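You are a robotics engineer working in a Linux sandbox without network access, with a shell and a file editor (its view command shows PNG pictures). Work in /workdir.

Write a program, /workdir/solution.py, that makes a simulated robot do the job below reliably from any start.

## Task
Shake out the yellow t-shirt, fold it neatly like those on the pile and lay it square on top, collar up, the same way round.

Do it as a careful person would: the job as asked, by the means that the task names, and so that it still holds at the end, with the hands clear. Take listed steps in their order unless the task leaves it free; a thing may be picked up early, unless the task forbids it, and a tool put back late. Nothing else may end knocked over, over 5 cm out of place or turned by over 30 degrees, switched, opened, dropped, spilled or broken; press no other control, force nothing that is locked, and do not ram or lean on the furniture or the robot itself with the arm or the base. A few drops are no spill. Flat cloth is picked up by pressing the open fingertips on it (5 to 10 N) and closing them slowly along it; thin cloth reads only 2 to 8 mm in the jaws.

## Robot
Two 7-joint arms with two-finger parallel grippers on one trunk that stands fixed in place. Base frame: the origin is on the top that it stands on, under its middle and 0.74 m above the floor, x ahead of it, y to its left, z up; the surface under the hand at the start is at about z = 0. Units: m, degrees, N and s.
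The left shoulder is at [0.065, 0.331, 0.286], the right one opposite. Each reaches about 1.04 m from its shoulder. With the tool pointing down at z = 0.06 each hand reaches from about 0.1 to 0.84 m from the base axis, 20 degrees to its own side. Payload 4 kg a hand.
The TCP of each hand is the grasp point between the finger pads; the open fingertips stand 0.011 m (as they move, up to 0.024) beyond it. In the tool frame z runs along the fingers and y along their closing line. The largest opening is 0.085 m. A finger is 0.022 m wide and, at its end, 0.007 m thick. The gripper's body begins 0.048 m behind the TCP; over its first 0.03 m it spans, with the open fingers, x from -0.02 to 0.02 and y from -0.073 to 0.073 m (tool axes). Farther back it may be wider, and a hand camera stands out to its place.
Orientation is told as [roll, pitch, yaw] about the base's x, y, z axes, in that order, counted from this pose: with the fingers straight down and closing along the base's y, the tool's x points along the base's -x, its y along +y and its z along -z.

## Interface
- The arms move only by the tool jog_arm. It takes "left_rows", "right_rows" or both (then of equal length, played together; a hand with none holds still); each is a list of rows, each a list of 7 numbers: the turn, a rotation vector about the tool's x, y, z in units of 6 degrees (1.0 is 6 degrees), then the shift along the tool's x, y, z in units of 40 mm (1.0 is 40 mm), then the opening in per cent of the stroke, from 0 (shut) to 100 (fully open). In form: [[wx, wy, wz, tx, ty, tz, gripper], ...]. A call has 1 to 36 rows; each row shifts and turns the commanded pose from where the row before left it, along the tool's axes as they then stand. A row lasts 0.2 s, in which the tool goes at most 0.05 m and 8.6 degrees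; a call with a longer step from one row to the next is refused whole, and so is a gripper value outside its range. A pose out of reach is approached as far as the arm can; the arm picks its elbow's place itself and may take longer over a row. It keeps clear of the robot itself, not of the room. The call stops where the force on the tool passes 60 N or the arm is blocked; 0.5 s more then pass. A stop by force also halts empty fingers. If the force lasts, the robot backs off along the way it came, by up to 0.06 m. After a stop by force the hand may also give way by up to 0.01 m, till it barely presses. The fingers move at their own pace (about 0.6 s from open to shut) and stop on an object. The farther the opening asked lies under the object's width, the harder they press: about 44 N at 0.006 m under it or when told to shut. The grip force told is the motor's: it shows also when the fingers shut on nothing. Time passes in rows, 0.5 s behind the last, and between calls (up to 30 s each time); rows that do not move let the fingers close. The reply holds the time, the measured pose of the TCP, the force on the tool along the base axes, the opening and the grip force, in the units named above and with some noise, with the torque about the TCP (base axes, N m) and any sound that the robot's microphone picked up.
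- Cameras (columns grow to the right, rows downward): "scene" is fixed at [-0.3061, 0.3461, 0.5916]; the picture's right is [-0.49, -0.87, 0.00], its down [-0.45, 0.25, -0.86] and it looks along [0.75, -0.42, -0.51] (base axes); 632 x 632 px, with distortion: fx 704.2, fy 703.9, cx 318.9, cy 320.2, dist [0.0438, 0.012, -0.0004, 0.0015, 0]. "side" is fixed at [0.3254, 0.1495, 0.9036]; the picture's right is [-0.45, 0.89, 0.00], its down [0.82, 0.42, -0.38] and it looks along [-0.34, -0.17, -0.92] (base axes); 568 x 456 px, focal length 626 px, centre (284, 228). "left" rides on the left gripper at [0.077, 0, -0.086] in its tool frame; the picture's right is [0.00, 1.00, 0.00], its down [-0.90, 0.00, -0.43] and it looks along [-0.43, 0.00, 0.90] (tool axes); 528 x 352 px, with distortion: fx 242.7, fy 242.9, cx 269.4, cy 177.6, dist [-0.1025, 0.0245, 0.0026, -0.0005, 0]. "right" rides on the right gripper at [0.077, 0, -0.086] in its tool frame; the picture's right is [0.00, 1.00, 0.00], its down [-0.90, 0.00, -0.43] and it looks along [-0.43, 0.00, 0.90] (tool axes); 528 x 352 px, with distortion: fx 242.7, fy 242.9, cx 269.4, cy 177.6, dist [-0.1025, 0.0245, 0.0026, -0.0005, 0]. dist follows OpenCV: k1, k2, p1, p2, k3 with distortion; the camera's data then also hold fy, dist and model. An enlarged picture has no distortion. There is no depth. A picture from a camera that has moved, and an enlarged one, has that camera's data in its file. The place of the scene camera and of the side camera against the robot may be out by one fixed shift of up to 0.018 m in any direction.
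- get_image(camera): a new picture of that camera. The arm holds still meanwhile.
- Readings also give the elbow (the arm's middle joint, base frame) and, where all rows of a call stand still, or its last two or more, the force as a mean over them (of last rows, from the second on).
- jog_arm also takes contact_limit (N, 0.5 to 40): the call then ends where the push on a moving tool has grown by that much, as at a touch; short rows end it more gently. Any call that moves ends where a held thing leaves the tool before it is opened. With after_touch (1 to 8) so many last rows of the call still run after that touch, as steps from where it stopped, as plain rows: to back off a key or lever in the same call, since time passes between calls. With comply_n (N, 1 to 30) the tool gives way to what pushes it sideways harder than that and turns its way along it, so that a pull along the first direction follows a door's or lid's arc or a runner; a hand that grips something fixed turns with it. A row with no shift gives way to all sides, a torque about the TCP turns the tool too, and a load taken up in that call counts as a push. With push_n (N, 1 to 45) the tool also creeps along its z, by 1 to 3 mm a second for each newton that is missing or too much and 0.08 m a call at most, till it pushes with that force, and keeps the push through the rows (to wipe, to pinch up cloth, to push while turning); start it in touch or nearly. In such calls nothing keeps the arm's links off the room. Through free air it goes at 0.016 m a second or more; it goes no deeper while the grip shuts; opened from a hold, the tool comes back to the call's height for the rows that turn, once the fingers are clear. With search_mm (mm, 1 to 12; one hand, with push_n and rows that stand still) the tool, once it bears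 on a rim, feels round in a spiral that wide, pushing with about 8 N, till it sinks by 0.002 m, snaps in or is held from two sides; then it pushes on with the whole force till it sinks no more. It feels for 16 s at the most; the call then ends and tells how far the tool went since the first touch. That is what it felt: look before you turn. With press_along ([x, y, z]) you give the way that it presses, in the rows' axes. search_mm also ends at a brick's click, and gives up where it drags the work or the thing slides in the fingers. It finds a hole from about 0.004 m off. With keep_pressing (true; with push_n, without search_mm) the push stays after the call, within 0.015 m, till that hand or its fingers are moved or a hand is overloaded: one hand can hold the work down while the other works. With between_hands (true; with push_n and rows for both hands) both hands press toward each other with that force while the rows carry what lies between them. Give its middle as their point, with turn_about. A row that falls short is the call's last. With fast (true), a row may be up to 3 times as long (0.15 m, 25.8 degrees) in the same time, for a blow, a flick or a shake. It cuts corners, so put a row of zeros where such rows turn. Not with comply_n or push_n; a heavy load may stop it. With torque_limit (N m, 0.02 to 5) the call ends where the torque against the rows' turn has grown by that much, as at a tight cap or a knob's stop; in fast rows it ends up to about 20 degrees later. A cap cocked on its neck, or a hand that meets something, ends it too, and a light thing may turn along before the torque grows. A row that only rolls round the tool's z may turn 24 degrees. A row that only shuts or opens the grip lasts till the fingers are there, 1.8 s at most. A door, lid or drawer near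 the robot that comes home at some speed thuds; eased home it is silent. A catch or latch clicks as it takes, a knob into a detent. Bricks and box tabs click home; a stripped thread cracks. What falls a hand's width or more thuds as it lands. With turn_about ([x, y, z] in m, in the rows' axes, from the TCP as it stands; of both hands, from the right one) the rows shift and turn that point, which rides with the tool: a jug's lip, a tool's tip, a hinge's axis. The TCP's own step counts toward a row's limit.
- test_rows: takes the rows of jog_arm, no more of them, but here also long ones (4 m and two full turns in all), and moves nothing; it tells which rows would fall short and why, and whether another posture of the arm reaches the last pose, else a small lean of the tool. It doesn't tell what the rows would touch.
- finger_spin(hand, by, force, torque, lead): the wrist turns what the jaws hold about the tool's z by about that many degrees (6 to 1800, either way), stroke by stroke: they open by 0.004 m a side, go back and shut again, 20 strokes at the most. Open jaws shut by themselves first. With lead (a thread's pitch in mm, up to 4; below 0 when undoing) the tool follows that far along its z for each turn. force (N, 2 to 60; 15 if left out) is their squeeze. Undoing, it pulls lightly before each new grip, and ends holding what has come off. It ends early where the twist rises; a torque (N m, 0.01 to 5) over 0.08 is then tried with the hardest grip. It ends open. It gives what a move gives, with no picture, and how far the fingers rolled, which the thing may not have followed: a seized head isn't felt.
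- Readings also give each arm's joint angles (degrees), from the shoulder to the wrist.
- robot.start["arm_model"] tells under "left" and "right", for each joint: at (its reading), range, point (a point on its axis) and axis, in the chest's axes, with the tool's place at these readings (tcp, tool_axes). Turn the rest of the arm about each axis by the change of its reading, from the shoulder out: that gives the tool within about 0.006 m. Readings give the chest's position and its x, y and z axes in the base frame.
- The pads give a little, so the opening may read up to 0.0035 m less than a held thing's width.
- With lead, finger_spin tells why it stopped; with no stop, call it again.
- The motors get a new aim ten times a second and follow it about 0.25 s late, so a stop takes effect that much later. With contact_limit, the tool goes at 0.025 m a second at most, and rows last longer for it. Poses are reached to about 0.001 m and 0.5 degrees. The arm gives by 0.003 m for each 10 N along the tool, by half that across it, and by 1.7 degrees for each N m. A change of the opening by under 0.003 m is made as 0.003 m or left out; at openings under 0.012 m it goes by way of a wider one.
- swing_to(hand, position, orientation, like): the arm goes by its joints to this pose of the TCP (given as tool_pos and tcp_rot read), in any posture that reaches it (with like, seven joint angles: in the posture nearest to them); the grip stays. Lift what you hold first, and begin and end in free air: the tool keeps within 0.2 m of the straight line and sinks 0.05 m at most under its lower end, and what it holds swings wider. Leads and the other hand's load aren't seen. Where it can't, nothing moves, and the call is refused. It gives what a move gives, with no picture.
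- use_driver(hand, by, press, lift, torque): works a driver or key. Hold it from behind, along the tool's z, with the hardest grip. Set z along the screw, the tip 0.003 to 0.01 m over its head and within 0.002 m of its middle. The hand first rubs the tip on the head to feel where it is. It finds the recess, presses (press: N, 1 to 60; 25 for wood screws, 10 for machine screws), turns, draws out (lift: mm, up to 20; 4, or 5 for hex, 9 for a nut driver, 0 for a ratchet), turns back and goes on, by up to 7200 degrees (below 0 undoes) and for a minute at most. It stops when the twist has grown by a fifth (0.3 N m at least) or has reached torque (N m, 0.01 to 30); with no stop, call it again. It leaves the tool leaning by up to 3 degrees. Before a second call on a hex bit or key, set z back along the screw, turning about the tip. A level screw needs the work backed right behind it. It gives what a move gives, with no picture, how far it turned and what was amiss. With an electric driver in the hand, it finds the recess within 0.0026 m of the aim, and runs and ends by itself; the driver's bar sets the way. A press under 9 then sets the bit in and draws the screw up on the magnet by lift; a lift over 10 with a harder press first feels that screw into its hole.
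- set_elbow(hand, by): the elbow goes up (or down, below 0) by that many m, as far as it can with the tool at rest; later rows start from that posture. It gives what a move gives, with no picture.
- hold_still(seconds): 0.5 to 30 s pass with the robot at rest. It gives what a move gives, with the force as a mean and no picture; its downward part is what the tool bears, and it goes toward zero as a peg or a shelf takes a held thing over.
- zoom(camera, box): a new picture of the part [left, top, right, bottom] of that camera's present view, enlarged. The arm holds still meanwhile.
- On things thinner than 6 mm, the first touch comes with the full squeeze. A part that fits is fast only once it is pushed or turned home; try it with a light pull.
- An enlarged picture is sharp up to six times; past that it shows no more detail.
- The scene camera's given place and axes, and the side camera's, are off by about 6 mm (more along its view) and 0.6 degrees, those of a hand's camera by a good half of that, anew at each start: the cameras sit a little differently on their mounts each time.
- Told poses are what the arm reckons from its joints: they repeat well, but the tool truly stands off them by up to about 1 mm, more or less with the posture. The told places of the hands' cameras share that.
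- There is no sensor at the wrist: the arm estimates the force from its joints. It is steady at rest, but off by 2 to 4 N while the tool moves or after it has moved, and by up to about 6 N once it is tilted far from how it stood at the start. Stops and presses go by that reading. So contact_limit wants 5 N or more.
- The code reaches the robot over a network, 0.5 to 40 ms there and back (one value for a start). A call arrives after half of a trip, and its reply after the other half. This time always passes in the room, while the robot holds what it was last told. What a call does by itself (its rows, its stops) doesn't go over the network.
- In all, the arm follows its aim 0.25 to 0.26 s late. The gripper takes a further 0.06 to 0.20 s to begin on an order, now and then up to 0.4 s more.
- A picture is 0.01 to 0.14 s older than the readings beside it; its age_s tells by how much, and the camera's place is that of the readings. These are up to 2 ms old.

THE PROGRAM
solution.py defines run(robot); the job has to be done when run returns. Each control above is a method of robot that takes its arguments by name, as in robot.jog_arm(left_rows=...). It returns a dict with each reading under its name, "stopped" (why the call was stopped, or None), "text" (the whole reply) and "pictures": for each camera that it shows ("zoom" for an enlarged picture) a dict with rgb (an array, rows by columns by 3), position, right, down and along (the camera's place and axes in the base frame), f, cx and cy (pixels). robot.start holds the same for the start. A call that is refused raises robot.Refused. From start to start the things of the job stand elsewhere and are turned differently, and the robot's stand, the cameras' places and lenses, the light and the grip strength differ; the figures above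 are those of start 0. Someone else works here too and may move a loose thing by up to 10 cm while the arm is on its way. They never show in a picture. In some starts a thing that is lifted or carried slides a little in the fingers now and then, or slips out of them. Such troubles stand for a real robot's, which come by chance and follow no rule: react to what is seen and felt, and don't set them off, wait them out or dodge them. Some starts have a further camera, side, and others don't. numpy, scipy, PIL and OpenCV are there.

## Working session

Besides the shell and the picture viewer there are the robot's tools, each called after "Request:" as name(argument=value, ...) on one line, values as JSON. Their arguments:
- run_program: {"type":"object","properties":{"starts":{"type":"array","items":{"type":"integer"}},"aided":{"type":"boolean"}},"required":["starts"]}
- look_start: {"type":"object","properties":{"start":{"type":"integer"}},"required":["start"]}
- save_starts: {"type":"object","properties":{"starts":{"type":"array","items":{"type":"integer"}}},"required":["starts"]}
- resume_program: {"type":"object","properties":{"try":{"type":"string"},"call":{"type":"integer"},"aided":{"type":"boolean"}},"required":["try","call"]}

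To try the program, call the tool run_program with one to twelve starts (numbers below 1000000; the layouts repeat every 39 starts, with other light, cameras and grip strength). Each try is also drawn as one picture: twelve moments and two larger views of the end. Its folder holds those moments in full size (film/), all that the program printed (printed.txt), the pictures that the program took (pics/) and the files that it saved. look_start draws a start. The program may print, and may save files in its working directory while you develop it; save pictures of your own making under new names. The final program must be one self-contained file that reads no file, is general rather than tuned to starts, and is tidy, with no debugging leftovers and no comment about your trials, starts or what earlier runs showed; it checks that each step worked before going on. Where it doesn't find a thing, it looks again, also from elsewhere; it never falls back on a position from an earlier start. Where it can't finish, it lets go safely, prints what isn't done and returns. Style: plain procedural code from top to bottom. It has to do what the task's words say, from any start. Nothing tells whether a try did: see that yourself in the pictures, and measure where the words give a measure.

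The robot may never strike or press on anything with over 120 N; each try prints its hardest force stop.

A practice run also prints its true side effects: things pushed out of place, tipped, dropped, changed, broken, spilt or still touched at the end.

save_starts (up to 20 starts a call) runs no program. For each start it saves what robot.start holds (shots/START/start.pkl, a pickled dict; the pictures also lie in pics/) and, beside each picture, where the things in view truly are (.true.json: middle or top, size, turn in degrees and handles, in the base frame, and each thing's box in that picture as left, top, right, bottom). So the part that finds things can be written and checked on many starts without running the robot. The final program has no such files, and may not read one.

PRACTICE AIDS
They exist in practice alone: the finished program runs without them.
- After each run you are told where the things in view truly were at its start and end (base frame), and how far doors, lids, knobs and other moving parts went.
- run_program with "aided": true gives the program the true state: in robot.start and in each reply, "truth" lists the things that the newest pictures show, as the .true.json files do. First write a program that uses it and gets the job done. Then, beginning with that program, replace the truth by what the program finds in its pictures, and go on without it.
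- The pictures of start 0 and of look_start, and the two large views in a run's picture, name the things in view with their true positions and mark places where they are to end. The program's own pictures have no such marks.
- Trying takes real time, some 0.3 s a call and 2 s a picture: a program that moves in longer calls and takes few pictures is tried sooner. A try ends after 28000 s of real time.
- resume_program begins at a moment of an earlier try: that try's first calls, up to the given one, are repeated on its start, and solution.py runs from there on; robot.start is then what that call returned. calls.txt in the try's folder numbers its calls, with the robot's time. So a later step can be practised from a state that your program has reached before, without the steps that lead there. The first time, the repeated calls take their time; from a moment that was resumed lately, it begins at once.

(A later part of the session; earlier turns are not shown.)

```bash
cd /workdir; cat src/70_fold.py; cat dev/wrap.py; cat dev/b1.py; cat dev/e6.py; cat dev/t4.py
```

```text
# ---------------------------------------------------------------- folding

def leaning_apart(paths):
    """Tilt two hands that work close together so that their wrists stand farther apart than their fingers."""
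    apart = paths[0][..., :2] - paths[-1][..., :2]
    for path, sign in zip(paths, (-1, 1)):
        path[..., 3:5] += sign * 7 * direction(apart) * (length(apart) < 0.22)[..., None]
    return paths


def folding(frames, starts, ends, layers, shares=np.linspace(0, 1, 9)):
    """For each grip a path over an arc from its start to its end, both given in the frames."""
    paths = []
    for start, end in zip(np.array(starts), np.array(ends)):
        places = placed(frames, start + (1 - np.cos(np.pi * shares))[:, None] / 2 * (end - start))
        heights = TUNE["rise"] * length(end - start) * np.sin(np.pi * shares) + layers * shares
        paths.append(poses(places, heights, frames[:, 2:] + bearing(end - start)))
    return leaning_apart(paths)


def side_fold(edges, side):
    """Starts and ends of the grips inside two points of the outline that turn one side in."""
    starts = np.array(edges) - [0, side * TUNE["bite"]]
    return starts, starts * [1, -1] + [0, side * state["pile"]["size"][1]]


def hem_fold(hem, collar, half_width):
    """Starts and ends of the grips that bring the hem up to the shoulders."""
    starts = np.array([[hem + TUNE["bite"], side * (half_width - 0.02)] for side in (1, -1)])
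    return starts, starts * [-1, 1] + [hem + collar - 0.025, 0]


def flat_places():
    """Frames in which the flat shirt has room and both hands can fold it, and what each costs."""
    body = lattice(np.linspace(-0.02, LENGTH, 8), np.linspace(-HALF_WIDTH, HALF_WIDTH, 6))
    frames, cost = free_frames(np.vstack([body, lattice([0.26, 0.35], [-0.24, 0.24]), [[LENGTH + 0.04, 0]]]), 1500)
    folds = [side_fold([[0.022, side * HALF_WIDTH], SLEEVE_END * [1, side]], side) for side in (1, -1)]
    for starts, ends in folds + [hem_fold(0.0, LENGTH, state["pile"]["size"][1] / 2)]:
        cost = cost + 2 * job_cost(folding(frames, starts, ends, 0.0, np.array([0.0, 1.0])))
    best = np.argsort(cost)[:400]
    return frames[best], cost[best]


def fold_over(view, frame, starts, ends, layers, push=None):
    state["cost"], _, paths = easiest(share_out(folding(frame[None], starts, ends, layers)))
    onward = direction(np.subtract(*placed(frame, [ends[0], starts[0]])))
    pinch(view, paths, 52, -onward, push)
    move({hand: path[1:] for hand, path in paths.items()}, pace=0.035)
    check_hold(HANDS)
    release(HANDS, TUNE["sweep"] * onward)


def fold(view, frame):
    """Fold both sides and then the lower half onto the shirt's back; give the parcel's view and frame."""
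    for side in (1, -1):
        outline = local(frame, view["outline"])
        hem, sleeve = (max(outline[np.abs(outline[:, 0] - at) < within], key=lambda point: side * point[1])
                       for at, within in ((0.03, 0.015), (SLEEVE_END[0], 0.08)))
        fold_over(view, frame, *side_fold([[0.022, hem[1]], sleeve], side), 0.014)
        view = look_at_shirt(state["expected"], 0.008)
    frame, size = box_round(view["outline"], frame[2])
    fold_over(view, frame, *hem_fold(-size[0] / 2, size[0] / 2, size[1] / 2), 0.022, 10)
    view = look_at_shirt(state["expected"], 0.012)
    return (view, *box_round(view["outline"], frame[2]))


# ---------------------------------------------------------------- onto the pile

def carrying(frame, size, grips, jaws, turn):
    """For each grip a path that lifts the parcel by its collar end and lays it on the pile the other way up."""
    pile, paths = state["pile"], []
    top, hang = pile["height"] + 0.008, grips[0][0] + size[0] / 2
    turn = wrapped(pile["frame"][2] - frame[2] - 180) + turn
    heights = [0, 0.06, hang + 0.03] + [top + hang + 0.04] * 4 + [top + hang - 0.02, top + hang / 2, top + 0.025]
    lift = placed(frame, [[grips[0][0] - back, 0] for back in (0, 0.01, hang / 2)])
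    lay = placed(pile["frame"], [[ahead, 0] for ahead in (-size[0] / 2 - 0.03, -size[0] / 2 - 0.01, grips[0][0] - hang / 2, grips[0][0])])
    share = np.r_[0, 0, 0, 0.25, 0.5, 0.75, 1, 1, 1, 1]
    middles = np.vstack([lift, lift[-1] + share[3:6, None] * (lay[0] - lift[-1]), lay])
    for _, aside in grips:
        ahead = frame[2] + share * turn
        path = poses(middles + aside * unit(ahead + 90), np.array(heights), ahead + jaws)
        path[:2, 3:5] = TUNE["tilt"] * unit(frame[2])
        path[-2:, 3:5] = -np.array([[0.5], [1]]) * TUNE["place_tilt"] * unit(pile["frame"][2])
        paths.append(path[None])
    return leaning_apart(paths)


def stack(view, frame, size):
    """Carry the parcel onto the pile."""
    find_pile([])
    if TUNE["end"] < 0:
        frame, state["pile"]["frame"] = frame + [0, 0, 180], state["pile"]["frame"] + [0, 0, 180]
    outline, plans = local(frame, view["outline"]), []
    jaws = 0 if TUNE["carry"] == "across" else 90
    for asides, extra in (((size[1] / 2 - 0.025, 0.025 - size[1] / 2), 0.0 if TUNE["hands"] == 2 else 9), ((0.0,), 0.2)):
        edge = min(outline[np.abs(outline[:, 1] - aside) < 0.008, 0].max() for aside in asides)
        bite = 0.022 if jaws else TUNE["bite"] + 0.008
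        for turn in (0, 360, -360):
            ways = share_out(carrying(frame, size, [(edge - bite, aside) for aside in asides], jaws, turn))
            plans.append(easiest(ways, extra))
    state["cost"], _, paths = min(plans, key=lambda plan: plan[0])
    collar = unit(state["pile"]["frame"][2])
    pinch(view, paths, 45 if jaws else 65, (0.0, 0.0) if jaws else unit(frame[2]), TUNE["parcel_push"])
    if len(paths) == 2:
        move({hand: path[1:-3] for hand, path in paths.items()}, pace=0.035)
    else:
        move({hand: path[1:3] for hand, path in paths.items()}, pace=0.035)
        go_to({hand: path[-4:] for hand, path in paths.items()}, 0.33)
    check_hold(paths)
    carried(paths)
    move({hand: path[-3:] for hand, path in paths.items()}, pace=0.025)
    carried(paths)
    release(paths, (0.01 if jaws else TUNE["sweep"]) * collar)


def carried(paths):
    pass


def run(robot):
    state.update(robot=robot, reply=robot.start, model=robot.start["arm_model"], opening=dict.fromkeys(HANDS, 100.0))
    pictures = survey()
    map_table(pictures)
    find_pile(pictures)
    state["flat places"] = flat_places()
    state["expected"] = ROOM[morph(shirt_patch(pictures, ROOM, 0.03, 3)[3], cv2.MORPH_DILATE, 7)]
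    stack(*fold(*spread_out()))
    look_at_shirt(ROOM[length(ROOM - state["pile"]["frame"][:2]) < 0.17], state["pile"]["height"] + 0.02)


# ================================================================ DEV ONLY
import os, pickle, time, traceback
np.set_printoptions(precision=3, suppress=True, linewidth=220)
START = int(os.getcwd().split("start")[-1])
LOG = open("log.txt", "w", buffering=1)
DEV = {"n": 0, "t0": time.time(), "calls": 0, "truth": {}, "zooms": []}
def log(*a): print("%5.0f %4.0f #%d" % (state["reply"]["t"], time.time() - DEV["t0"], DEV["calls"]), *a, file=LOG)
_print = print
def print(*a, **k):
    if "file" in k: return _print(*a, **k)
    log("PRINT", *a); _print(*a)
def tee(): return DEV["truth"].get("yellow t-shirt")
class Spy:
    def __init__(s, r):
        s.r = r; s.start = r.start; s.Refused = r.Refused; s.seen(r.start)
    def seen(s, rep):
        for t in rep.get("truth") or []: DEV["truth"][t["name"]] = t
    def __getattr__(s, name):
        def call(**k):
            try: rep = getattr(s.r, name)(**k)
            except s.Refused as e: log("REFUSED", name, e); raise
            DEV["calls"] += 1; s.seen(rep)
            if rep.get("stopped"): log("STOPPED", name, rep["stopped"], [(rep.get(h + "_tool_pos"), rep.get(h + "_wrist_force")) for h in HANDS])
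            elif "short" in rep.get("text", "") or "thud" in rep.get("text", ""): log("TEXT", name, " | ".join(l for l in rep["text"].split("\n") if not l.startswith(("left_", "right_", "chest", "t:", "truth")))[:500], hands_text(HANDS, rep))
            return rep
        return call
def hands_text(hs=HANDS, r=None):
    if r: return " ".join("%s%s q%s" % (h[0], r.get(h + "_tool_pos"), r.get(h + "_joint angles")) for h in hs)
    r = state["reply"]
    return " ".join("%s%s F%s w%.1f/%.0f e%.2f" % (h[0], where(h)[[0, 1, 2, 5]], r[h + "_wrist_force"], 1000 * r[h + "_grip_width"], r[h + "_grip_force"], length(arm_balls(h, where(h))[3] - r[h + "_elbow"])) for h in hs)
def after(name, f):
    g = globals()[name]
    def w(*a, **k):
        out = g(*a, **k); f(out, *a, **k); return out
    globals()[name] = w
def slim(ps): return [dict(p, open=np.uint8(np.minimum(p["open"], 255))) for p in ps]
def save_view(view, *a):
    DEV["n"] += 1; t = tee()
    pickle.dump(dict(pictures=slim(view["pictures"]), zooms=DEV["zooms"], middle=view["places"].mean((0, 1)), height=view["height"], truth=dict(DEV["truth"]), tag=DEV.get("tag"), call=DEV["calls"],
                     room={k: np.float32(state[k]) for k in ("edge", "wall", "free")}, pile=state["pile"], grip=state.get("last grip")), open("view%02d.pkl" % DEV["n"], "wb"))
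    DEV["zooms"] = []
    log("VIEW", DEV["n"], DEV.get("tag"), len(view["pictures"]), "area %.3f" % (view["mask"].sum() * CELL ** 2), t and (np.array(t["own_corners"])[:, :2].tolist(), t["neck"], t["lies_open"], t["top_z"]))
after("look_at_shirt", save_view)
def tagger(name):
    def f(out, *a, **k): DEV["tag"] = name; log("DONE", name, out if np.isscalar(out) else "", "cost %.3f" % state.get("cost", 0))
    after(name, f)
for _n in ("lay_in_line", "shake_and_lay", "fold_over", "stack"): tagger(_n)
after("pinch", lambda out, view, paths, *a, **k: log("pinched", hands_text(paths)))
after("stretch", lambda out: log("stretched %.3f" % out, hands_text()))
after("swing", lambda out, hand, pose: log("swung", hands_text([hand])))
after("take_heap", lambda out, view: log("heap", hands_text([out])))
after("find_pile", lambda out, *a: log("pile", state["pile"], DEV["truth"].get("folded red t-shirt")))
after("collar_marks", lambda out, *a: log("marks", out))
after("measure_pile", lambda out, ps, m: pickle.dump((slim(ps), m, dict(DEV["truth"]), np.float32(state["edge"])), open("pile%03d.pkl" % DEV["calls"], "wb")))
_check_hold = check_hold
def check_hold(hands):
    if not all(holds(h) for h in hands): log("NOT HELD", hands_text(hands))
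    _check_hold(hands)
_release = release
def release(hands, *a, **k):
    log("release", hands_text(hands)); _release(hands, *a, **k)
_has_moved = has_moved
def has_moved(view, hand):
    out = _has_moved(view, hand)
    if out: log("HAS MOVED")
    return out and DEV.get("trust_moved", False)
def carried(paths):
    log("carried", hands_text(paths))
    for c in list(paths) + ["scene"]: state["robot"].get_image(camera=c)
_run = run
def run(robot):
    state["reply"] = robot.start
    try: (globals().get("dev_run") or _run)(Spy(robot))
    except BaseException as e:
        log("CRASH", traceback.format_exc()); _print("CRASH", repr(e))
    log("END")
VAR = {2: dict(push=False, fast_lay=False, bite=0.03, hands=1, carry="across", tilt=0),
       4: dict(push=True, fast_lay=True, bite=0.03, hands=1, carry="across", tilt=10),
       8: dict(push=False, fast_lay=True, bite=0.036, hands=1, carry="along"),
       10: dict(push=True, fast_lay=False, bite=0.036, hands=1, carry="across", tilt=0, end=-1),
       11: dict(push=False, fast_lay=False, bite=0.036, hands=1, carry="across", tilt=10, place_tilt=20),
       13: dict(push=True, fast_lay=True, bite=0.036, hands=1, carry="along", end=-1),
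       22: dict(push=False, fast_lay=True, bite=0.03, hands=1, carry="across", tilt=10, end=-1),
       24: dict(push=True, fast_lay=False, bite=0.03, hands=1, carry="across", tilt=0, place_tilt=20),
       5: dict(push=False, fast_lay=False, bite=0.024, hands=2, carry="across", tilt=10),
       16: dict(push=True, fast_lay=True, bite=0.024, hands=1, carry="across", tilt=0, end=-1),
       17: dict(push=False, fast_lay=True, bite=0.03, hands=2, carry="along"),
       7: dict(push=True, fast_lay=False, bite=0.03, hands=2, carry="across", tilt=0)}
TUNE.update(VAR.get(START % 39, {}))
if TUNE["fast_lay"]: TUNE["drag"] = 0.05
def own(): return np.array(tee()["own_corners"])[:, :2]
def find_hem(view):
    h = own()[:2]
    fill = [view["mask"][length(view["places"] - c) < 0.04].mean() for c in h]
    log("hem?", length(h[0] - h[1]), fill, depth_at(view, h))
    if length(h[0] - h[1]) > 0.23 and max(fill) < 0.45 and depth_at(view, h).max() < 0.015:
        return h, 0
def apex_pair(view):
    ends, outline, h = far_ends(view), view["outline"], own()[:2]
    apex = outline[gap_to_line(outline, *ends).argmax()]
    end = min(ends, key=lambda e: length(h - e).min() + (length(e - apex) < 0.18))
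    return apex, end
def fit_flat(view):
    h, neck = own()[:2], np.array(tee()["neck"])[:2]; DEV["flat"] = DEV.get("flat", 0) + 1
    log("flat?", length(h[0] - h[1]), length(neck - h.mean(0)))
    if length(h[0] - h[1]) > 0.28 and length(neck - h.mean(0)) > (0.38 if DEV["flat"] < 2 else 0.33):
        return np.r_[h.mean(0), bearing(neck - h.mean(0))]
    if DEV["flat"] > 2: raise SystemError("not flat")
_snap = snap
def snap(hand):
    p = _snap(hand)
    if DEV.get("tag") and where(hand)[2] > 0.3 and "expected" in state:
        m = morph(is_yellow(p["rgb"]) & (p["open"] > 0), cv2.MORPH_OPEN, 5); o = outline_of(m)
        if len(o) > 100:
            z = state["robot"].zoom(camera=hand, box=[int(v) for v in (*np.maximum(o.min(0) - 10, 0), *np.minimum(o.max(0) + 10, [527, 351]))])["pictures"]["zoom"]
            DEV["zooms"].append(z)
    return p
_look = look_at_shirt
def look_at_shirt(*a):
    if DEV["n"] > 11: raise SystemError("too long")
    v = _look(*a)
    if DEV.get("tag") in ("fold_over", "stack"): state["robot"].get_image(camera="scene")
    return v
def carrying(frames, hang, half, turns):
    pile = state["pile"]; top = pile["height"] + 0.008
    angles = np.radians([90, 70, 50, 30, 5]); end = -pile["size"][0] / 2
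    lay = placed(pile["frame"], np.c_[np.r_[end, end + hang * np.cos(angles), end + hang + 0.035], np.zeros(7)])
    heights = np.r_[0, 0.08, hang, [top + hang + 0.04] * 4, top + hang * np.sin(angles), top + 0.02]
    lift = placed(frames, [[0, 0], [-0.02, 0], [-hang / 2, 0]])
    share = np.r_[0, 0, 0, 0.25, 0.5, 0.75, np.ones(7)]
    middles = np.concatenate([lift, lift[:, -1:] + share[3:6, None] * (lay[0] - lift[:, -1:]), np.broadcast_to(lay, (len(frames), 7, 2))], 1)
    ahead = frames[:, 2:] + share * (wrapped(pile["frame"][2] - frames[:, 2:] - 180) + turns)
    return [poses(middles + side * half * unit(ahead + 90), heights, ahead) for side in (1, -1)]
def q(h): return np.round(state["reply"][h + "_joint angles"])
def dev_run(robot):
    state.update(robot=robot, reply=robot.start, model=robot.start["arm_model"], opening=dict.fromkeys(HANDS, 100.0))
    pictures = survey(); map_table(pictures); find_pile(pictures)
    h = "left"
    go_to({h: polar_poses(h, -35, 0.4, 0.3, 120.0)[None]}); straighten(h); log("start", hands_text([h]), q(h))
    move({h: polar_poses(h, -35, 0.4, 0.3, -120.0)}); log("rolled slowly", hands_text([h]), q(h))
    r = note(robot.set_elbow(hand=h, by=0.1)); log("set_elbow", hands_text([h]), q(h), r["text"][-200:])
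    note(robot.jog_arm(left_rows=[[0, 0, -3.9, 0, 0, 0, 0]] * 10)); log("pure roll", hands_text([h]), q(h))
    move({h: polar_poses(h, -60, 0.5, 0.2, -60.0)}); log("moved+rolled", hands_text([h]), q(h))
    r = note(robot.set_elbow(hand=h, by=0.1)); log("set_elbow", hands_text([h]), q(h))
    move({h: polar_poses(h, -10, 0.3, 0.3, -60.0)}); log("moved", hands_text([h]), q(h))
    r = note(robot.set_elbow(hand=h, by=0.1)); log("set_elbow", hands_text([h]), q(h))
    frames, cost = flat_places(); fr = frames[:150].copy(); fr[:, :2] = placed(fr, [[0.41, 0]])[:, 0]
    plans = []
    for turn in (0, 360, -360):
        for w in share_out(carrying(fr, 0.185, 0.08, turn)):
            c, n, paths = easiest([w], cost[:150]); paths = eased(paths); plans.append((pose_costs(paths).sum() + cost[n], n, paths))
    c, n, paths = min(plans, key=lambda p: p[0]); log("plan", frames[n], c, pose_costs(paths).round(2)); log("\n", np.c_[paths["left"][:, :6], paths["right"][:, :6]].round(2))
    paths = {h: changed(p, height=p[:, 2] + 0.01) for h, p in paths.items()}
    go_to({h: p[2:] for h, p in paths.items()}, 0.2)
    for h in HANDS: note(robot.set_elbow(hand=h, by=0.1))
    for i in range(3, 13):
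        try: move({h: p[i] for h, p in paths.items()})
        except Trouble as e: log("trouble", e)
        log(i, hands_text(), [length(where(h)[:3] - paths[h][i, :3]).round(3) for h in HANDS], q("left"), q("right"))
        if i == 7:
            for c in HANDS: robot.get_image(camera=c)
exec(open('/workdir/dev/t3.py').read().split("if __name__")[0])
LAY.update({22:(0.297,-0.42,0),8:(0.297,-0.32,0),24:(0.347,-0.42,0),9:(-0.16,-0.5,-45),23:(0.97,0.047,90),30:(0.87,0.047,90)})
def carrying(frames, hang, half, turns):
    pile = state["pile"]; top = pile["height"] + 0.008
    angles = np.radians([90, 70, 50, 30, 5]); end = -pile["size"][0] / 2
    lay = placed(pile["frame"], np.c_[np.r_[end, end + hang * np.cos(angles), end + hang + 0.035], np.zeros(7)])
    heights = np.r_[0, 0.08, hang, [top + hang + 0.04] * 4, top + hang * np.sin(angles), top + 0.02]
    lift = placed(frames, [[0, 0], [-0.02, 0], [-hang / 2, 0]])
    share = np.r_[0, 0, 0, 0.25, 0.5, 0.75, np.ones(7)]
    middles = np.concatenate([lift, lift[:, -1:] + share[3:6, None] * (lay[0] - lift[:, -1:]), np.broadcast_to(lay, (len(frames), 7, 2))], 1)
    ahead = frames[:, 2:] + share * (wrapped(pile["frame"][2] - frames[:, 2:] - 180) + turns)
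    return [poses(middles + side * half * unit(ahead + 90), heights, ahead) for side in (1, -1)]
for s,P in LAY.items():
    true_room(P); t=time.time(); frames,cost=flat_places()
    fr=frames[:150].copy(); fr[:,:2]=placed(fr,[[0.41,0]])[:,0]
    ways=[w for turn in (0,360,-360) for w in share_out(carrying(fr,0.185,0.08,turn))]
    c,n,paths=easiest(ways,cost[:150]); t1=time.time()
    e=eased(paths)
    print(s,frames[n],'fold %.3f (best %.3f) raw %.3f eased %.3f'%(cost[n],cost[0],c-cost[n],pose_costs(e).sum()),pose_costs(e).round(2),'%.1f %.1f'%(t1-t,time.time()-t1))
    if s in (22,8,19): print(np.c_[e['left'][:,:6],e['right'][:,:6]].round(2))
```

```bash
cd /workdir; cat dev/views.py; cat dev/o8.py; cat dev/load.py; cat dev/mock.py
```

```text
# contact sheet of top views: python3 dev/views.py out run_dir [run_dir...]
import sys, glob, pickle
exec(open("dev/load.py").read())
def load_view(f):
    d = pickle.load(open(f, "rb"))
    for p in d["pictures"]: p["open"] = np.float32(p["open"])
    return d
def tile(d, half=0.36, px=300, label=""):
    places = grid([*d["middle"], -90], half, 2 * half / px)[::-1]   # x up, y left
    places = np.ascontiguousarray(places)
    img, _ = top_view(d["pictures"], places, d["height"])
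    t = d["truth"].get("yellow t-shirt")
    def pix(p):
        q = local(np.r_[d["middle"], -90], np.array(p[:2]))
        return int((q[0] + half) / (2 * half) * px), int((half - q[1]) / (2 * half) * px)
    img = np.ascontiguousarray(img)
    if t:
        for c, col in zip(t["own_corners"], [(255, 0, 0), (0, 0, 255), (0, 255, 255), (255, 0, 255)]):
            cv2.circle(img, pix(c), 4, col, 1)
        cv2.circle(img, pix(t["neck"]), 4, (255, 255, 255), 1)
    cv2.putText(img, label, (2, 12), 0, 0.42, (255, 255, 255), 1)
    return img
def make_view(d):
    state.update({k: v for k, v in d["room"].items()}); state["pile"] = d["pile"]
    places = grid([*d["middle"], 0], 0.45, CELL)
    colours, _, outline, mask = shirt_patch(d["pictures"], places, d["height"], 7)
    return {"pictures": d["pictures"], "places": places, "colours": colours, "mask": mask, "height": d["height"],
            "outline": places[outline[:, 1], outline[:, 0]], "depth": depth_inside(mask, CELL)}
if __name__ == "__main__":
    rows = []
    cols = int(sys.argv[2]); px = int(sys.argv[3])
    tiles = []
    for r in sys.argv[4:]:
        fs = sorted(glob.glob(r + "/view*.pkl")) if not r.endswith(".pkl") else [r]
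        for f in fs:
            d = load_view(f)
            tiles.append(tile(d, px=px, label="%s v%s %s #%d" % (f.split("start")[-1].split("/")[0], f[-6:-4], d["tag"], d["call"])))
        if not r.endswith(".pkl"):
            while len(tiles) % cols: tiles.append(np.zeros_like(tiles[0]))
    while len(tiles) % cols: tiles.append(np.zeros_like(tiles[0]))
    sheet = np.vstack([np.hstack(tiles[i:i + cols]) for i in range(0, len(tiles), cols)])
    cv2.imwrite(sys.argv[1], sheet[..., ::-1])
exec(open("dev/views.py").read().split("if __name__")[0])
import re
tiles=[]
FLAT=np.array([[0,-1.],[1,1]])
for f in sorted(glob.glob(sys.argv[1])):
    d = load_view(f)
    if d["tag"] not in ("shake_and_lay",): continue
    v = make_view(d); 
    L=[l for l in open(f.rsplit("/",1)[0]+"/log.txt") if " release l" in l and " r[" in l and int(l.split("#")[1].split()[0])<d["call"]][-1]
    P=np.array([[float(x) for x in m.split()[:2]] for m in re.findall(r"[lr]\[([^\]]*)\] F",L)]); m=P.mean(0); n=leftward(direction(P[0]-P[1])); n*=np.sign((d["middle"]-m)@n)
    state["laid"]=np.r_[m,bearing(n)]
    hem=find_hem(v,m if length(P[0]-P[1])<0.34 else None); e=fresh_edge(v); txt=""
    if hem is not None:
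        fr,off=fit_shape(v,hem[1],FLAT); txt="off %.0f"%(off*1000)
    img=tile(d,px=240,label="%s %s %s"%(f.split("start")[1][:-4].replace("view",""),txt,"F" if shows_front(v) else ""))
    pix=lambda p:np.int32((local(np.r_[d["middle"],-90],p)*[1,-1]+0.36)/0.72*240)
    cv2.polylines(img,[pix(e)],False,(255,0,255),1)
    if hem is not None:
        cv2.polylines(img,[pix(hem[0])],False,(0,255,0),2)
        if off<0.03:
            for q in pix(placed(fr,BODY)): cv2.circle(img,tuple(int(x) for x in q),1,(255,255,255),-1)
    tiles.append(img)
while len(tiles)%8: tiles.append(tiles[0]*0)
cv2.imwrite("v/a.png",np.vstack([np.hstack(tiles[i:i+8]) for i in range(0,len(tiles),8)])[...,::-1])
import glob,pickle,time,json,sys
sys.path.insert(0,'/workdir/dev'); import kin
for _f in sorted(glob.glob('/workdir/src/*.py')): exec(compile(open(_f).read(),_f,'exec'))
np.set_printoptions(precision=3,suppress=True,linewidth=200)
def survey_pics(s):
    d=pickle.load(open(f'/workdir/shots/{s}/start.pkl','rb')); state.update(model=d['arm_model'],reply=dict(d),opening={'left':100,'right':100})
    pics=[with_open_view(d['pictures'][h],h) for h in HANDS]
    shots=pickle.load(open(f'/workdir/runs/007_start{s}/shots.pkl','rb'))
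    for i,(h,r) in enumerate(shots):
        sg=1 if d[h+'_joint angles'][6]>0 else -1; j7=(120*sg,0,-120*sg)[i%3]
        q2,q4,q6,_=posture(0.277,0.426,0.)
        state['reply'][h+'_joint angles']=[40.6,q2,0,q4,0,q6,j7]
        pics.append(with_open_view(r['pictures'][h],h))
    return pics
def upright(im): return np.ascontiguousarray(im.transpose(1,0,2)[::-1,::-1])
# kinematic mock with a crude renderer and scripted cloth: catches crashes and reach errors without the simulator
import sys,os,pickle,json,time,numpy as np,cv2
sys.path.insert(0,'/workdir/dev'); import kin
from scipy.spatial.transform import Rotation as Rot
PILES={3:(-0.16,-0.23,-45),9:(-0.16,-0.5,-45),27:(-0.28,-0.04,-90),23:(0.97,0.047,90),30:(0.87,0.047,90),28:(0.613,-0.335,45)}
SHAPE=np.array([[0,.17],[.25,.17],[.24,.21],[.32,.26],[.39,.16],[.43,.06],[.43,-.06],[.39,-.16],[.32,-.26],[.24,-.21],[.25,-.17],[0,-.17]])
class Robot:
    class Refused(Exception): pass
    def __init__(s,st,g):
        s.G=g; s.start=pickle.load(open(f'/workdir/shots/{st}/start.pkl','rb')); s.M=s.start['arm_model']; s.t=0; s.awake=0
        T={t['name']:t for c in ('left','right','scene') for t in json.load(open(f'/workdir/shots/{st}/pics/000_{c}.true.json'))['things']}
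        r=T.get('folded red t-shirt'); s.P=np.array(PILES.get(st) or (*r['centre'][:2],r['yaw']+90),float)
        c=np.array(T['yellow t-shirt']['centre'][:2]); s.poly=c+0.1*g['unit'](np.arange(0,360,30)); s.own=np.tile(c,(4,1)); s.neck=c; s.z=0.02
        s.q={h:np.array(s.start[h+'_joint angles']) for h in s.M}; s.g={h:0.085 for h in s.M}
        s.c={h:kin.fk(s.M[h],s.q[h])[:2] for h in s.M}; s.rays={}; s.cam={h:s.start['pictures'][h] for h in s.M}
        s.start=dict(s.rep(),arm_model=s.M,pictures={h:s.render(h) for h in s.M})
    def render(s,h):
        G=s.G; p=dict(s.cam[h]); c,R=s.c[h]; a=np.arctan2(.43,.9); C=np.array([[0,1,0],[-np.cos(a),0,-np.sin(a)],[-np.sin(a),0,np.cos(a)]])@R.T
        p.update(position=c+R@[0.077,0,-0.086],right=C[0],down=C[1],along=C[2])
        if h not in s.rays:
            uv=np.float32(np.indices((352,528))[::-1].reshape(2,-1).T); K=np.array([[p['f'],0,p['cx']],[0,p['fy'],p['cy']],[0,0,1]])
            s.rays[h]=np.c_[cv2.undistortPoints(uv[:,None],K,np.array(p['dist']))[:,0],np.ones(len(uv))]
        d=s.rays[h]@C; d[:,2]=np.minimum(d[:,2],-1e-3)
        hit=lambda z:p['position'][:2]+d[:,:2]*((z-p['position'][2])/d[:,2])[:,None]
        L=G['local'](s.P,hit(0)); im=np.tile(np.uint8([110,65,35]),(len(d),1)); im[L[:,0]>0.4]=(150,130,105)
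        im[(L[:,0]<0.386)&(L[:,0]>-0.44)&(L[:,1]<0.99)&(L[:,1]>-0.31)]=(80,100,125)
        L=G['local'](s.P,hit(0.055)); m=(np.abs(L[:,0])<0.114)&(np.abs(L[:,1])<0.102); im[m]=(150,60,50); im[m&(np.abs(np.hypot(L[:,0]-0.105,L[:,1])-0.055)<0.003)]=(135,54,45)
        M=cv2.fillPoly(np.zeros((1300,1300),np.uint8),[np.int32((s.poly+1.3)/0.002)],1); k=np.clip((hit(s.z)+1.3)/0.002,0,1299).astype(int); im[M[k[:,1],k[:,0]]>0]=(190,135,35)
        p['rgb']=im.reshape(352,528,3); return p
    def truth(s): return [dict(name='yellow t-shirt',own_corners=np.c_[s.own,np.zeros(4)].round(3).tolist(),neck=[*s.neck.round(3),0],lies_open=0,top_z=0)]
    def rep(s):
        r={'t':round(s.t,1),'text':'','stopped':None,'chest position':[0,0,0.2858],'truth':s.truth()}
        for h in s.M:
            p,R,pts,_=kin.fk(s.M[h],s.q[h]); r[h+'_tool_pos']=p.tolist(); r[h+'_tcp_rot']=Rot.from_matrix(R@kin.R0).as_euler('xyz',degrees=True).tolist()
            r[h+'_joint angles']=s.q[h].tolist(); r[h+'_grip_width']=max(s.g[h],0.004); r[h+'_elbow']=pts[3].tolist(); r[h+'_wrist_force']=0; r[h+'_grip_force']=0
        return r
    def jog_arm(s,left_rows=None,right_rows=None,fast=False,**kw):
        R_={h:r for h,r in (('left',left_rows),('right',right_rows)) if r is not None}; n=len(next(iter(R_.values()))); assert 1<=n<=36 and all(len(r)==n for r in R_.values()); stop=None; said=set()
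        if 'contact_limit' in kw: n=1; stop='touch'; R_={h:[[*(0.3*np.array(r[0][:6])),r[0][6]]] for h,r in R_.items()}
        for i in range(n):
            for h,rows in R_.items():
                p,R=s.c[h]; w=np.array(rows[i]); k=3 if fast else 1
                assert np.linalg.norm(w[:3])*6<=8.6*k and np.linalg.norm(w[3:6])*0.04<=0.05*k and 0<=w[6]<=100,w
                p=p+R@w[3:6]*0.04; R=R@Rot.from_rotvec(w[:3]*6,degrees=True).as_matrix(); q=s.q[h].copy(); q[[2,4]]*=0.85
                s.q[h],e=kin.ik(s.M[h],q,p,R); s.g[h]=w[6]*0.00085; s.c[h]=(p,R)
                if e>0.004 and h not in said: print('MOCK short',s.t,h,p.round(2),s.q[h].round()); said.add(h)
            G=s.G; A={}
            for h in s.M:
                p,R,pts,_=kin.fk(s.M[h],s.q[h]); A[h]=np.vstack([np.linspace(pts[1],pts[3],5),np.linspace(pts[3],pts[5],4),np.linspace(pts[5],p-0.08*R[:,2],4),p+R@[0.07,0,-0.086],p+R@[0.06,0,-0.17]])
                wall=0.40-G['local'](s.P,A[h][3:,:2])[:,0].max()-0.045; post=G['gap_to_line'](A[h],np.array([-0.035,0,0.1]),np.array([-0.15,0,0.85])).min()-0.07
                if min(wall,post)<0.015 and 'w' not in said: print('MOCK wall/post',s.t,h,round(wall,3),round(post,3),p.round(2)); said.add('w')
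            gap=np.linalg.norm(A['left'][:,None]-A['right'],axis=-1).min()-0.095
            if gap<0.02 and 'a' not in said: print('MOCK arms',s.t,round(gap,3),s.c['left'][0].round(2),s.c['right'][0].round(2)); said.add('a')
        if 'push_n' in kw:
            for h in R_:
                p,R=s.c[h]; p=p-[0,0,0.009]; s.c[h]=(p,R); s.q[h]=kin.ik(s.M[h],s.q[h],p,R)[0]
        s.t+=0.5+0.2*n
        if min(s.g.values())==0: s.awake+=0.5+0.2*n
        return dict(s.rep(),stopped=stop)
    def swing_to(s,hand,position,orientation,like):
        R=Rot.from_euler('xyz',orientation,degrees=True).as_matrix()@kin.R0
        s.q[hand],e=kin.ik(s.M[hand],like,np.array(position),R); s.c[hand]=(np.array(position),R); s.t+=5
        if e>0.004 or np.abs(s.q[hand]-like).max()>15: print('MOCK swing',hand,position,e,s.q[hand].round(),np.round(like))
        return s.rep()
    def get_image(s,camera): return {'pictures':{camera:s.render(camera if camera in s.M else 'left')},'truth':s.truth()}
    def zoom(s,camera,box): p=s.render(camera); return {'pictures':{'zoom':p}}
    def hold_still(s,seconds): return s.rep()
def script(g,R):
    placed,st=g['placed'],g['state']; rel=g['release']; S={'n':0}
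    def release(hands,onward,*a,**k):
        import inspect; names=[f.function for f in inspect.stack()]; P=np.array([g['where'](h)[:2] for h in hands]); fr=np.r_[P.mean(0),g['bearing'](-np.array(onward))]; R.z=0.004
        if 'lay_in_line' in names:
            R.poly=placed(fr,[[-.02,0],[.2,.06],[.48,0],[.2,-.06]]); R.own=np.tile(placed(fr,[[.2,0]]),(4,1))
        elif 'shake_and_lay' in names and g['length'](P[0]-P[1])>0.36:
            R.poly=placed(fr,[[-.01,.25],[.06,.17],[.32,.17],[.32,-.17],[.06,-.17],[-.01,-.25]]); R.own=placed(fr,[[.32,.17],[.32,-.17],[0,-.25],[0,.25]])
        elif 'shake_and_lay' in names:
            S['f']=fr=np.r_[placed(fr,[[-0.03,0]])[0],fr[2]]; R.poly=placed(fr,SHAPE); R.own=placed(fr,[[0,-.17],[0,.17],[.32,.26],[.32,-.26]]); R.neck=placed(fr,[[.43,0]])[0]; S['n']=0
        elif 'fold_over' in names:
            L=g['local'](S['f'],R.poly); S['n']+=1; mid=g['local'](S['f'],P.mean(0)+np.array(onward)*-9)
            if S['n']<3: L[:,1]=np.minimum(L[:,1],.103) if mid[1]>0 else np.maximum(L[:,1],-.103)
            else: L[:,0]=np.maximum(L[:,0],.2)
            R.poly=placed(S['f'],L)
        else:
            R.poly=placed(fr,[[-.04,.1],[.19,.1],[.19,-.1],[-.04,-.1]]); R.z=0.075; print('placed',len(hands),'hands',g['local'](R.P,R.poly).round(3).tolist())
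        rel(hands,onward,*a,**k)
    g['release']=release
if __name__=='__main__':
  src=open('/workdir/solution.py').read()
  for st in map(int,sys.argv[1:]):
    os.makedirs(f'/tmp/mock_start{st}',exist_ok=True); os.chdir(f'/tmp/mock_start{st}'); t=time.time(); print('== start',st)
    g={}; exec(compile(src,'/workdir/solution.py','exec'),g); R=Robot(st,g); script(g,R); g['run'](R); print('sim time',round(R.t),'holding',round(R.awake),'real',round(time.time()-t))
```

```bash
cd /workdir; python3 dev/views.py v/a.png 7 270 runs/011_start22 runs/011_start2; cat runs/011_start2/log.txt | cut -c1-260 | tail -60
```

```text
   17   21 #5 swung l[  0.272   0.152   0.43  259.8  ] F[-0.2, -1.0, 0.3] w85.1/0 e0.00
   19   26 #7 swung r[  0.272  -0.152   0.43  -19.9  ] F[1.6, -0.2, -1.1] w85.1/0 e0.01
   26   34 #9 swung r[   0.272   -0.152    0.43  -140.   ] F[0.6, -0.9, -0.2] w85.1/0 e0.00
   33   42 #11 swung r[   0.272   -0.152    0.43  -259.7  ] F[0.2, -1.0, -0.3] w85.1/0 e0.00
   40   57 #16 marks [0.057 0.019 0.017 0.021]
   40   57 #16 pile {'frame': array([ 0.293, -0.368,  1.469]), 'size': array([0.226, 0.215]), 'height': np.float64(0.05800000000000002)} {'name': 'folded red t-shirt', 'centre': [0.297, -0.37, 0.052], 'size': [0.215, 0.244, 0.021], 'yaw': -90.0, 'tilt': 0, 'fo
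   45   66 #18 VIEW 1 None 1 area 0.029 ([[0.317, 0.113], [0.373, 0.052], [0.361, -0.004], [0.352, 0.176]], [0.482, 0.034, 0.009], 0.18, 0.088)
   51  113 #20 heap l[  0.38    0.105   0.039 150.2  ] F[-0.1, 1.0, 0.4] w4.0/8 e0.04
   63  252 #24 release l[  0.247  -0.032   0.029 150.1  ] F[-0.6, 0.9, 0.1] w3.3/6 e0.06
   65  268 #25 DONE lay_in_line  cost 0.000
   68  272 #28 VIEW 2 lay_in_line 1 area 0.052 ([[0.306, 0.078], [0.299, 0.042], [0.429, 0.129], [0.343, 0.198]], [0.488, 0.2, 0.014], 0.3, 0.054)
   78  305 #31 pinched r[  0.356   0.281   0.003 -98.901] F[2.0, -1.4, 5.0] w4.8/40 e0.02
   90  415 #35 release r[   0.346    0.284    0.032 -159.7  ] F[0.4, -0.3, -0.1] w4.8/40 e0.03
   93  429 #36 DONE lay_in_line  cost 0.000
   96  434 #39 VIEW 3 lay_in_line 1 area 0.067 ([[0.475, 0.019], [0.407, -0.148], [0.508, -0.059], [0.344, 0.234]], [0.403, 0.157, 0.002], 0.41, 0.053)
   96  434 #39 hem? 0.18031361568112375 [np.float64(0.8692551505546752), np.float64(0.29880478087649404)] [ 0.026 -0.002]
  112  525 #42 pinched l[  0.334   0.287   0.004 269.199] F[-4.0, 0.9, 15.7] w8.4/5 e0.02 r[  0.381  -0.136   0.003 -70.6  ] F[0.3, -0.9, 10.4] w4.8/9 e0.00
  115  585 #44 STOPPED jog_arm stopped in row 3 (left hand): the force on the tool changed by as much as was asked; the commanded pose now lies on the row's line, as far along as the tool got [([0.3481, 0.4524, 0.4689], [1.1, -3.8, 1.1]), ([0.3525, -0.0835, 0.
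  119  585 #44 stretched 0.524 l[  0.348   0.452   0.445 262.9  ] F[1.1, -3.8, 1.1] w4.8/34 e0.01 r[  0.352  -0.083   0.446 -77.   ] F[1.4, 2.9, -0.8] w4.4/7 e0.00
  126  653 #48 release l[  0.524   0.447   0.012 262.601] F[0.6, -2.5, 0.9] w4.8/34 e0.01 r[  0.524  -0.077   0.012 -76.8  ] F[0.2, 2.1, 0.5] w4.4/7 e0.00
  129  673 #49 DONE shake_and_lay 0.5238343516198372 cost 0.044
  140  683 #58 VIEW 4 shake_and_lay 3 area 0.079 ([[0.3, 0.131], [0.548, -0.062], [0.345, 0.133], [0.501, 0.407]], [0.441, 0.389, 0.002], 0.47, 0.028)
  140  683 #58 hem? 0.3142499005568658 [np.float64(0.3898170246618934), np.float64(0.26232114467408585)] [-0.002  0.003]
  147  705 #61 pinched l[  0.333   0.142   0.003 142.   ] F[-1.3, -1.1, 10.2] w3.3/32 e0.06 r[  0.554  -0.028   0.003 -38.098] F[-0.4, -1.8, 5.0] w3.3/38 e0.03
  151  744 #63 STOPPED jog_arm stopped in row 2 (left hand): the force on the tool changed by as much as was asked; the commanded pose now lies on the row's line, as far along as the tool got [([0.2052, 0.1877, 0.5292], [4.1, -1.1, 1.4]), ([0.4734, 0.0261, 0.5
  153  744 #63 stretched 0.298 l[  0.209   0.184   0.506 149.828] F[4.1, -1.1, 1.4] w2.9/31 e0.11 r[  0.478   0.031   0.507 -29.72 ] F[-2.7, 1.1, -1.3] w3.3/38 e0.02
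  163  828 #67 release l[  0.318   0.361   0.014 150.   ] F[1.1, -0.4, -1.1] w2.9/31 e0.04 r[  0.572   0.211   0.011 -29.66 ] F[-0.8, 1.2, -0.8] w3.3/38 e0.02
  166  844 #68 DONE shake_and_lay 0.2982656882706828 cost 0.112
  177  859 #80 VIEW 5 shake_and_lay 4 area 0.086 ([[0.317, 0.385], [0.601, 0.226], [0.329, 0.342], [0.107, 0.113]], [0.143, 0.139, 0.022], 0.52, 0.039)
  177  859 #80 flat? 0.32547964606100943 0.357180976537105
  177  859 #80 hem? 0.32547964606100943 [np.float64(0.4192521877486078), np.float64(0.24343675417661098)] [ 0.007 -0.004]
  185  885 #83 pinched l[  0.32    0.35    0.003 150.9  ] F[0.9, 2.9, 11.9] w5.3/8 e0.04 r[  0.571   0.21    0.004 -29.176] F[1.0, 0.5, 4.0] w2.9/31 e0.03
  188  931 #85 STOPPED jog_arm stopped in row 2 (left hand): the force on the tool changed by as much as was asked; the commanded pose now lies on the row's line, as far along as the tool got [([0.1987, 0.1923, 0.5303], [1.5, -1.4, -1.9]), ([0.4786, 0.0227, 0.
  190  931 #85 stretched 0.312 l[  0.202   0.189   0.507 149.828] F[1.5, -1.4, -1.9] w2.9/40 e0.19 r[  0.484   0.027   0.507 -29.937] F[-2.6, 1.5, -0.4] w2.9/32 e0.03
  200  999 #89 release l[  0.309   0.361   0.011 149.905] F[0.5, 0.0, -0.6] w2.9/41 e0.06 r[  0.578   0.205   0.009 -29.956] F[-0.3, 1.0, -0.1] w2.9/31 e0.03
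  203 1012 #90 DONE shake_and_lay 0.3123829033105259 cost 0.113
  220 1035 #101 swung l[ 0.086  0.134  0.46  97.596] F[0.9, 0.7, -0.5] w84.7/0 e0.00
  220 1036 #103 VIEW 6 shake_and_lay 4 area 0.159 ([[0.314, 0.394], [0.592, 0.219], [0.397, -0.109], [0.121, 0.043]], [0.208, -0.091, 0.009], 0.9, 0.035)
  220 1036 #103 flat? 0.3284950532352047 0.46693816507113656
  228 1061 #106 pinched l[ 0.56   0.216  0.003 58.499] F[1.3, -2.2, 4.5] w3.3/39 e0.05 r[   0.408   -0.107    0.004 -121.6  ] F[3.1, -0.9, 8.0] w4.0/36 e0.02
  230 1079 #107 release l[ 0.506  0.247  0.011 58.6  ] F[1.4, 0.4, 0.4] w3.3/39 e0.04 r[   0.285   -0.035    0.012 -121.601] F[2.6, -1.1, 2.7] w4.0/37 e0.02
  232 1096 #108 DONE fold_over  cost 0.026
  238 1105 #114 VIEW 7 fold_over 2 area 0.120 ([[0.317, 0.395], [0.496, 0.269], [0.279, -0.043], [0.123, 0.044]], [0.207, -0.092, 0.005], 0.71, 0.036)
  245 1130 #118 pinched l[  0.323   0.361   0.002 238.4  ] F[-1.7, 0.6, 11.0] w2.9/39 e0.03 r[   0.109    0.057    0.004 -121.398] F[-1.3, 2.0, 8.9] w4.0/34 e0.03
  247 1146 #119 release l[  0.378   0.327   0.011 238.4  ] F[0.3, 0.7, 1.9] w2.9/40 e0.06 r[   0.2     -0.004    0.011 -121.5  ] F[-0.5, 0.5, 1.4] w4.0/35 e0.03
  249 1164 #120 DONE fold_over  cost 0.250
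  253 1171 #123 VIEW 8 fold_over 1 area 0.092 ([[0.412, 0.334], [0.495, 0.269], [0.28, -0.046], [0.202, -0.007]], [0.21, -0.094, 0.003], 0.54, 0.039)
  262 1204 #128 pinched l[  0.351   0.33    0.004 149.006] F[1.0, 3.7, 9.2] w7.7/5 e0.03 r[   0.497    0.246    0.006 -211.056] F[1.2, 1.4, 9.0] w8.4/4 e0.03
  266 1240 #129 release l[  0.146  -0.002   0.02  148.788] F[-0.1, 0.8, 0.2] w4.0/40 e0.03 r[   0.293   -0.093    0.02  -211.25 ] F[1.4, 0.9, 2.0] w4.4/32 e0.04
  268 1257 #130 DONE fold_over  cost 0.096
  275 1268 #136 VIEW 9 fold_over 2 area 0.044 ([[0.16, -0.068], [0.258, -0.119], [0.283, -0.045], [0.201, -0.004]], [0.216, -0.095, 0.002], 0.28, 0.049)
  278 1272 #139 marks [0.052 0.018 0.014 0.023]
  278 1272 #139 pile {'frame': array([ 0.298, -0.37 ,  0.   ]), 'size': array([0.226, 0.204]), 'height': np.float64(0.05800000000000002)} {'name': 'folded red t-shirt', 'centre': [0.297, -0.37, 0.052], 'size': [0.215, 0.244, 0.021], 'yaw': -90.0, 'tilt': 0, 'f
  287 1309 #143 pinched r[   0.227   -0.053    0.004 -206.001] F[-3.1, -3.0, 22.2] w5.3/9 e0.02
  292 1345 #145 carried r[   0.152   -0.37     0.291 -270.   ] F[1.1, 0.2, -1.7] w4.8/8 e0.17
  295 1373 #148 carried r[   0.368   -0.371    0.091 -270.3  ] F[-2.0, 0.3, -0.3] w4.8/8 e0.06
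  295 1375 #150 release r[   0.368   -0.371    0.091 -270.3  ] F[-2.0, 0.3, -0.3] w4.8/8 e0.06
  297 1386 #151 DONE stack  cost 0.441
  300 1389 #154 VIEW 10 stack 1 area 0.038 ([[0.355, -0.309], [0.377, -0.405], [0.308, -0.42], [0.278, -0.333]], [0.358, -0.376, 0.071], 0.25, 0.132)
  300 1390 #155 END
```

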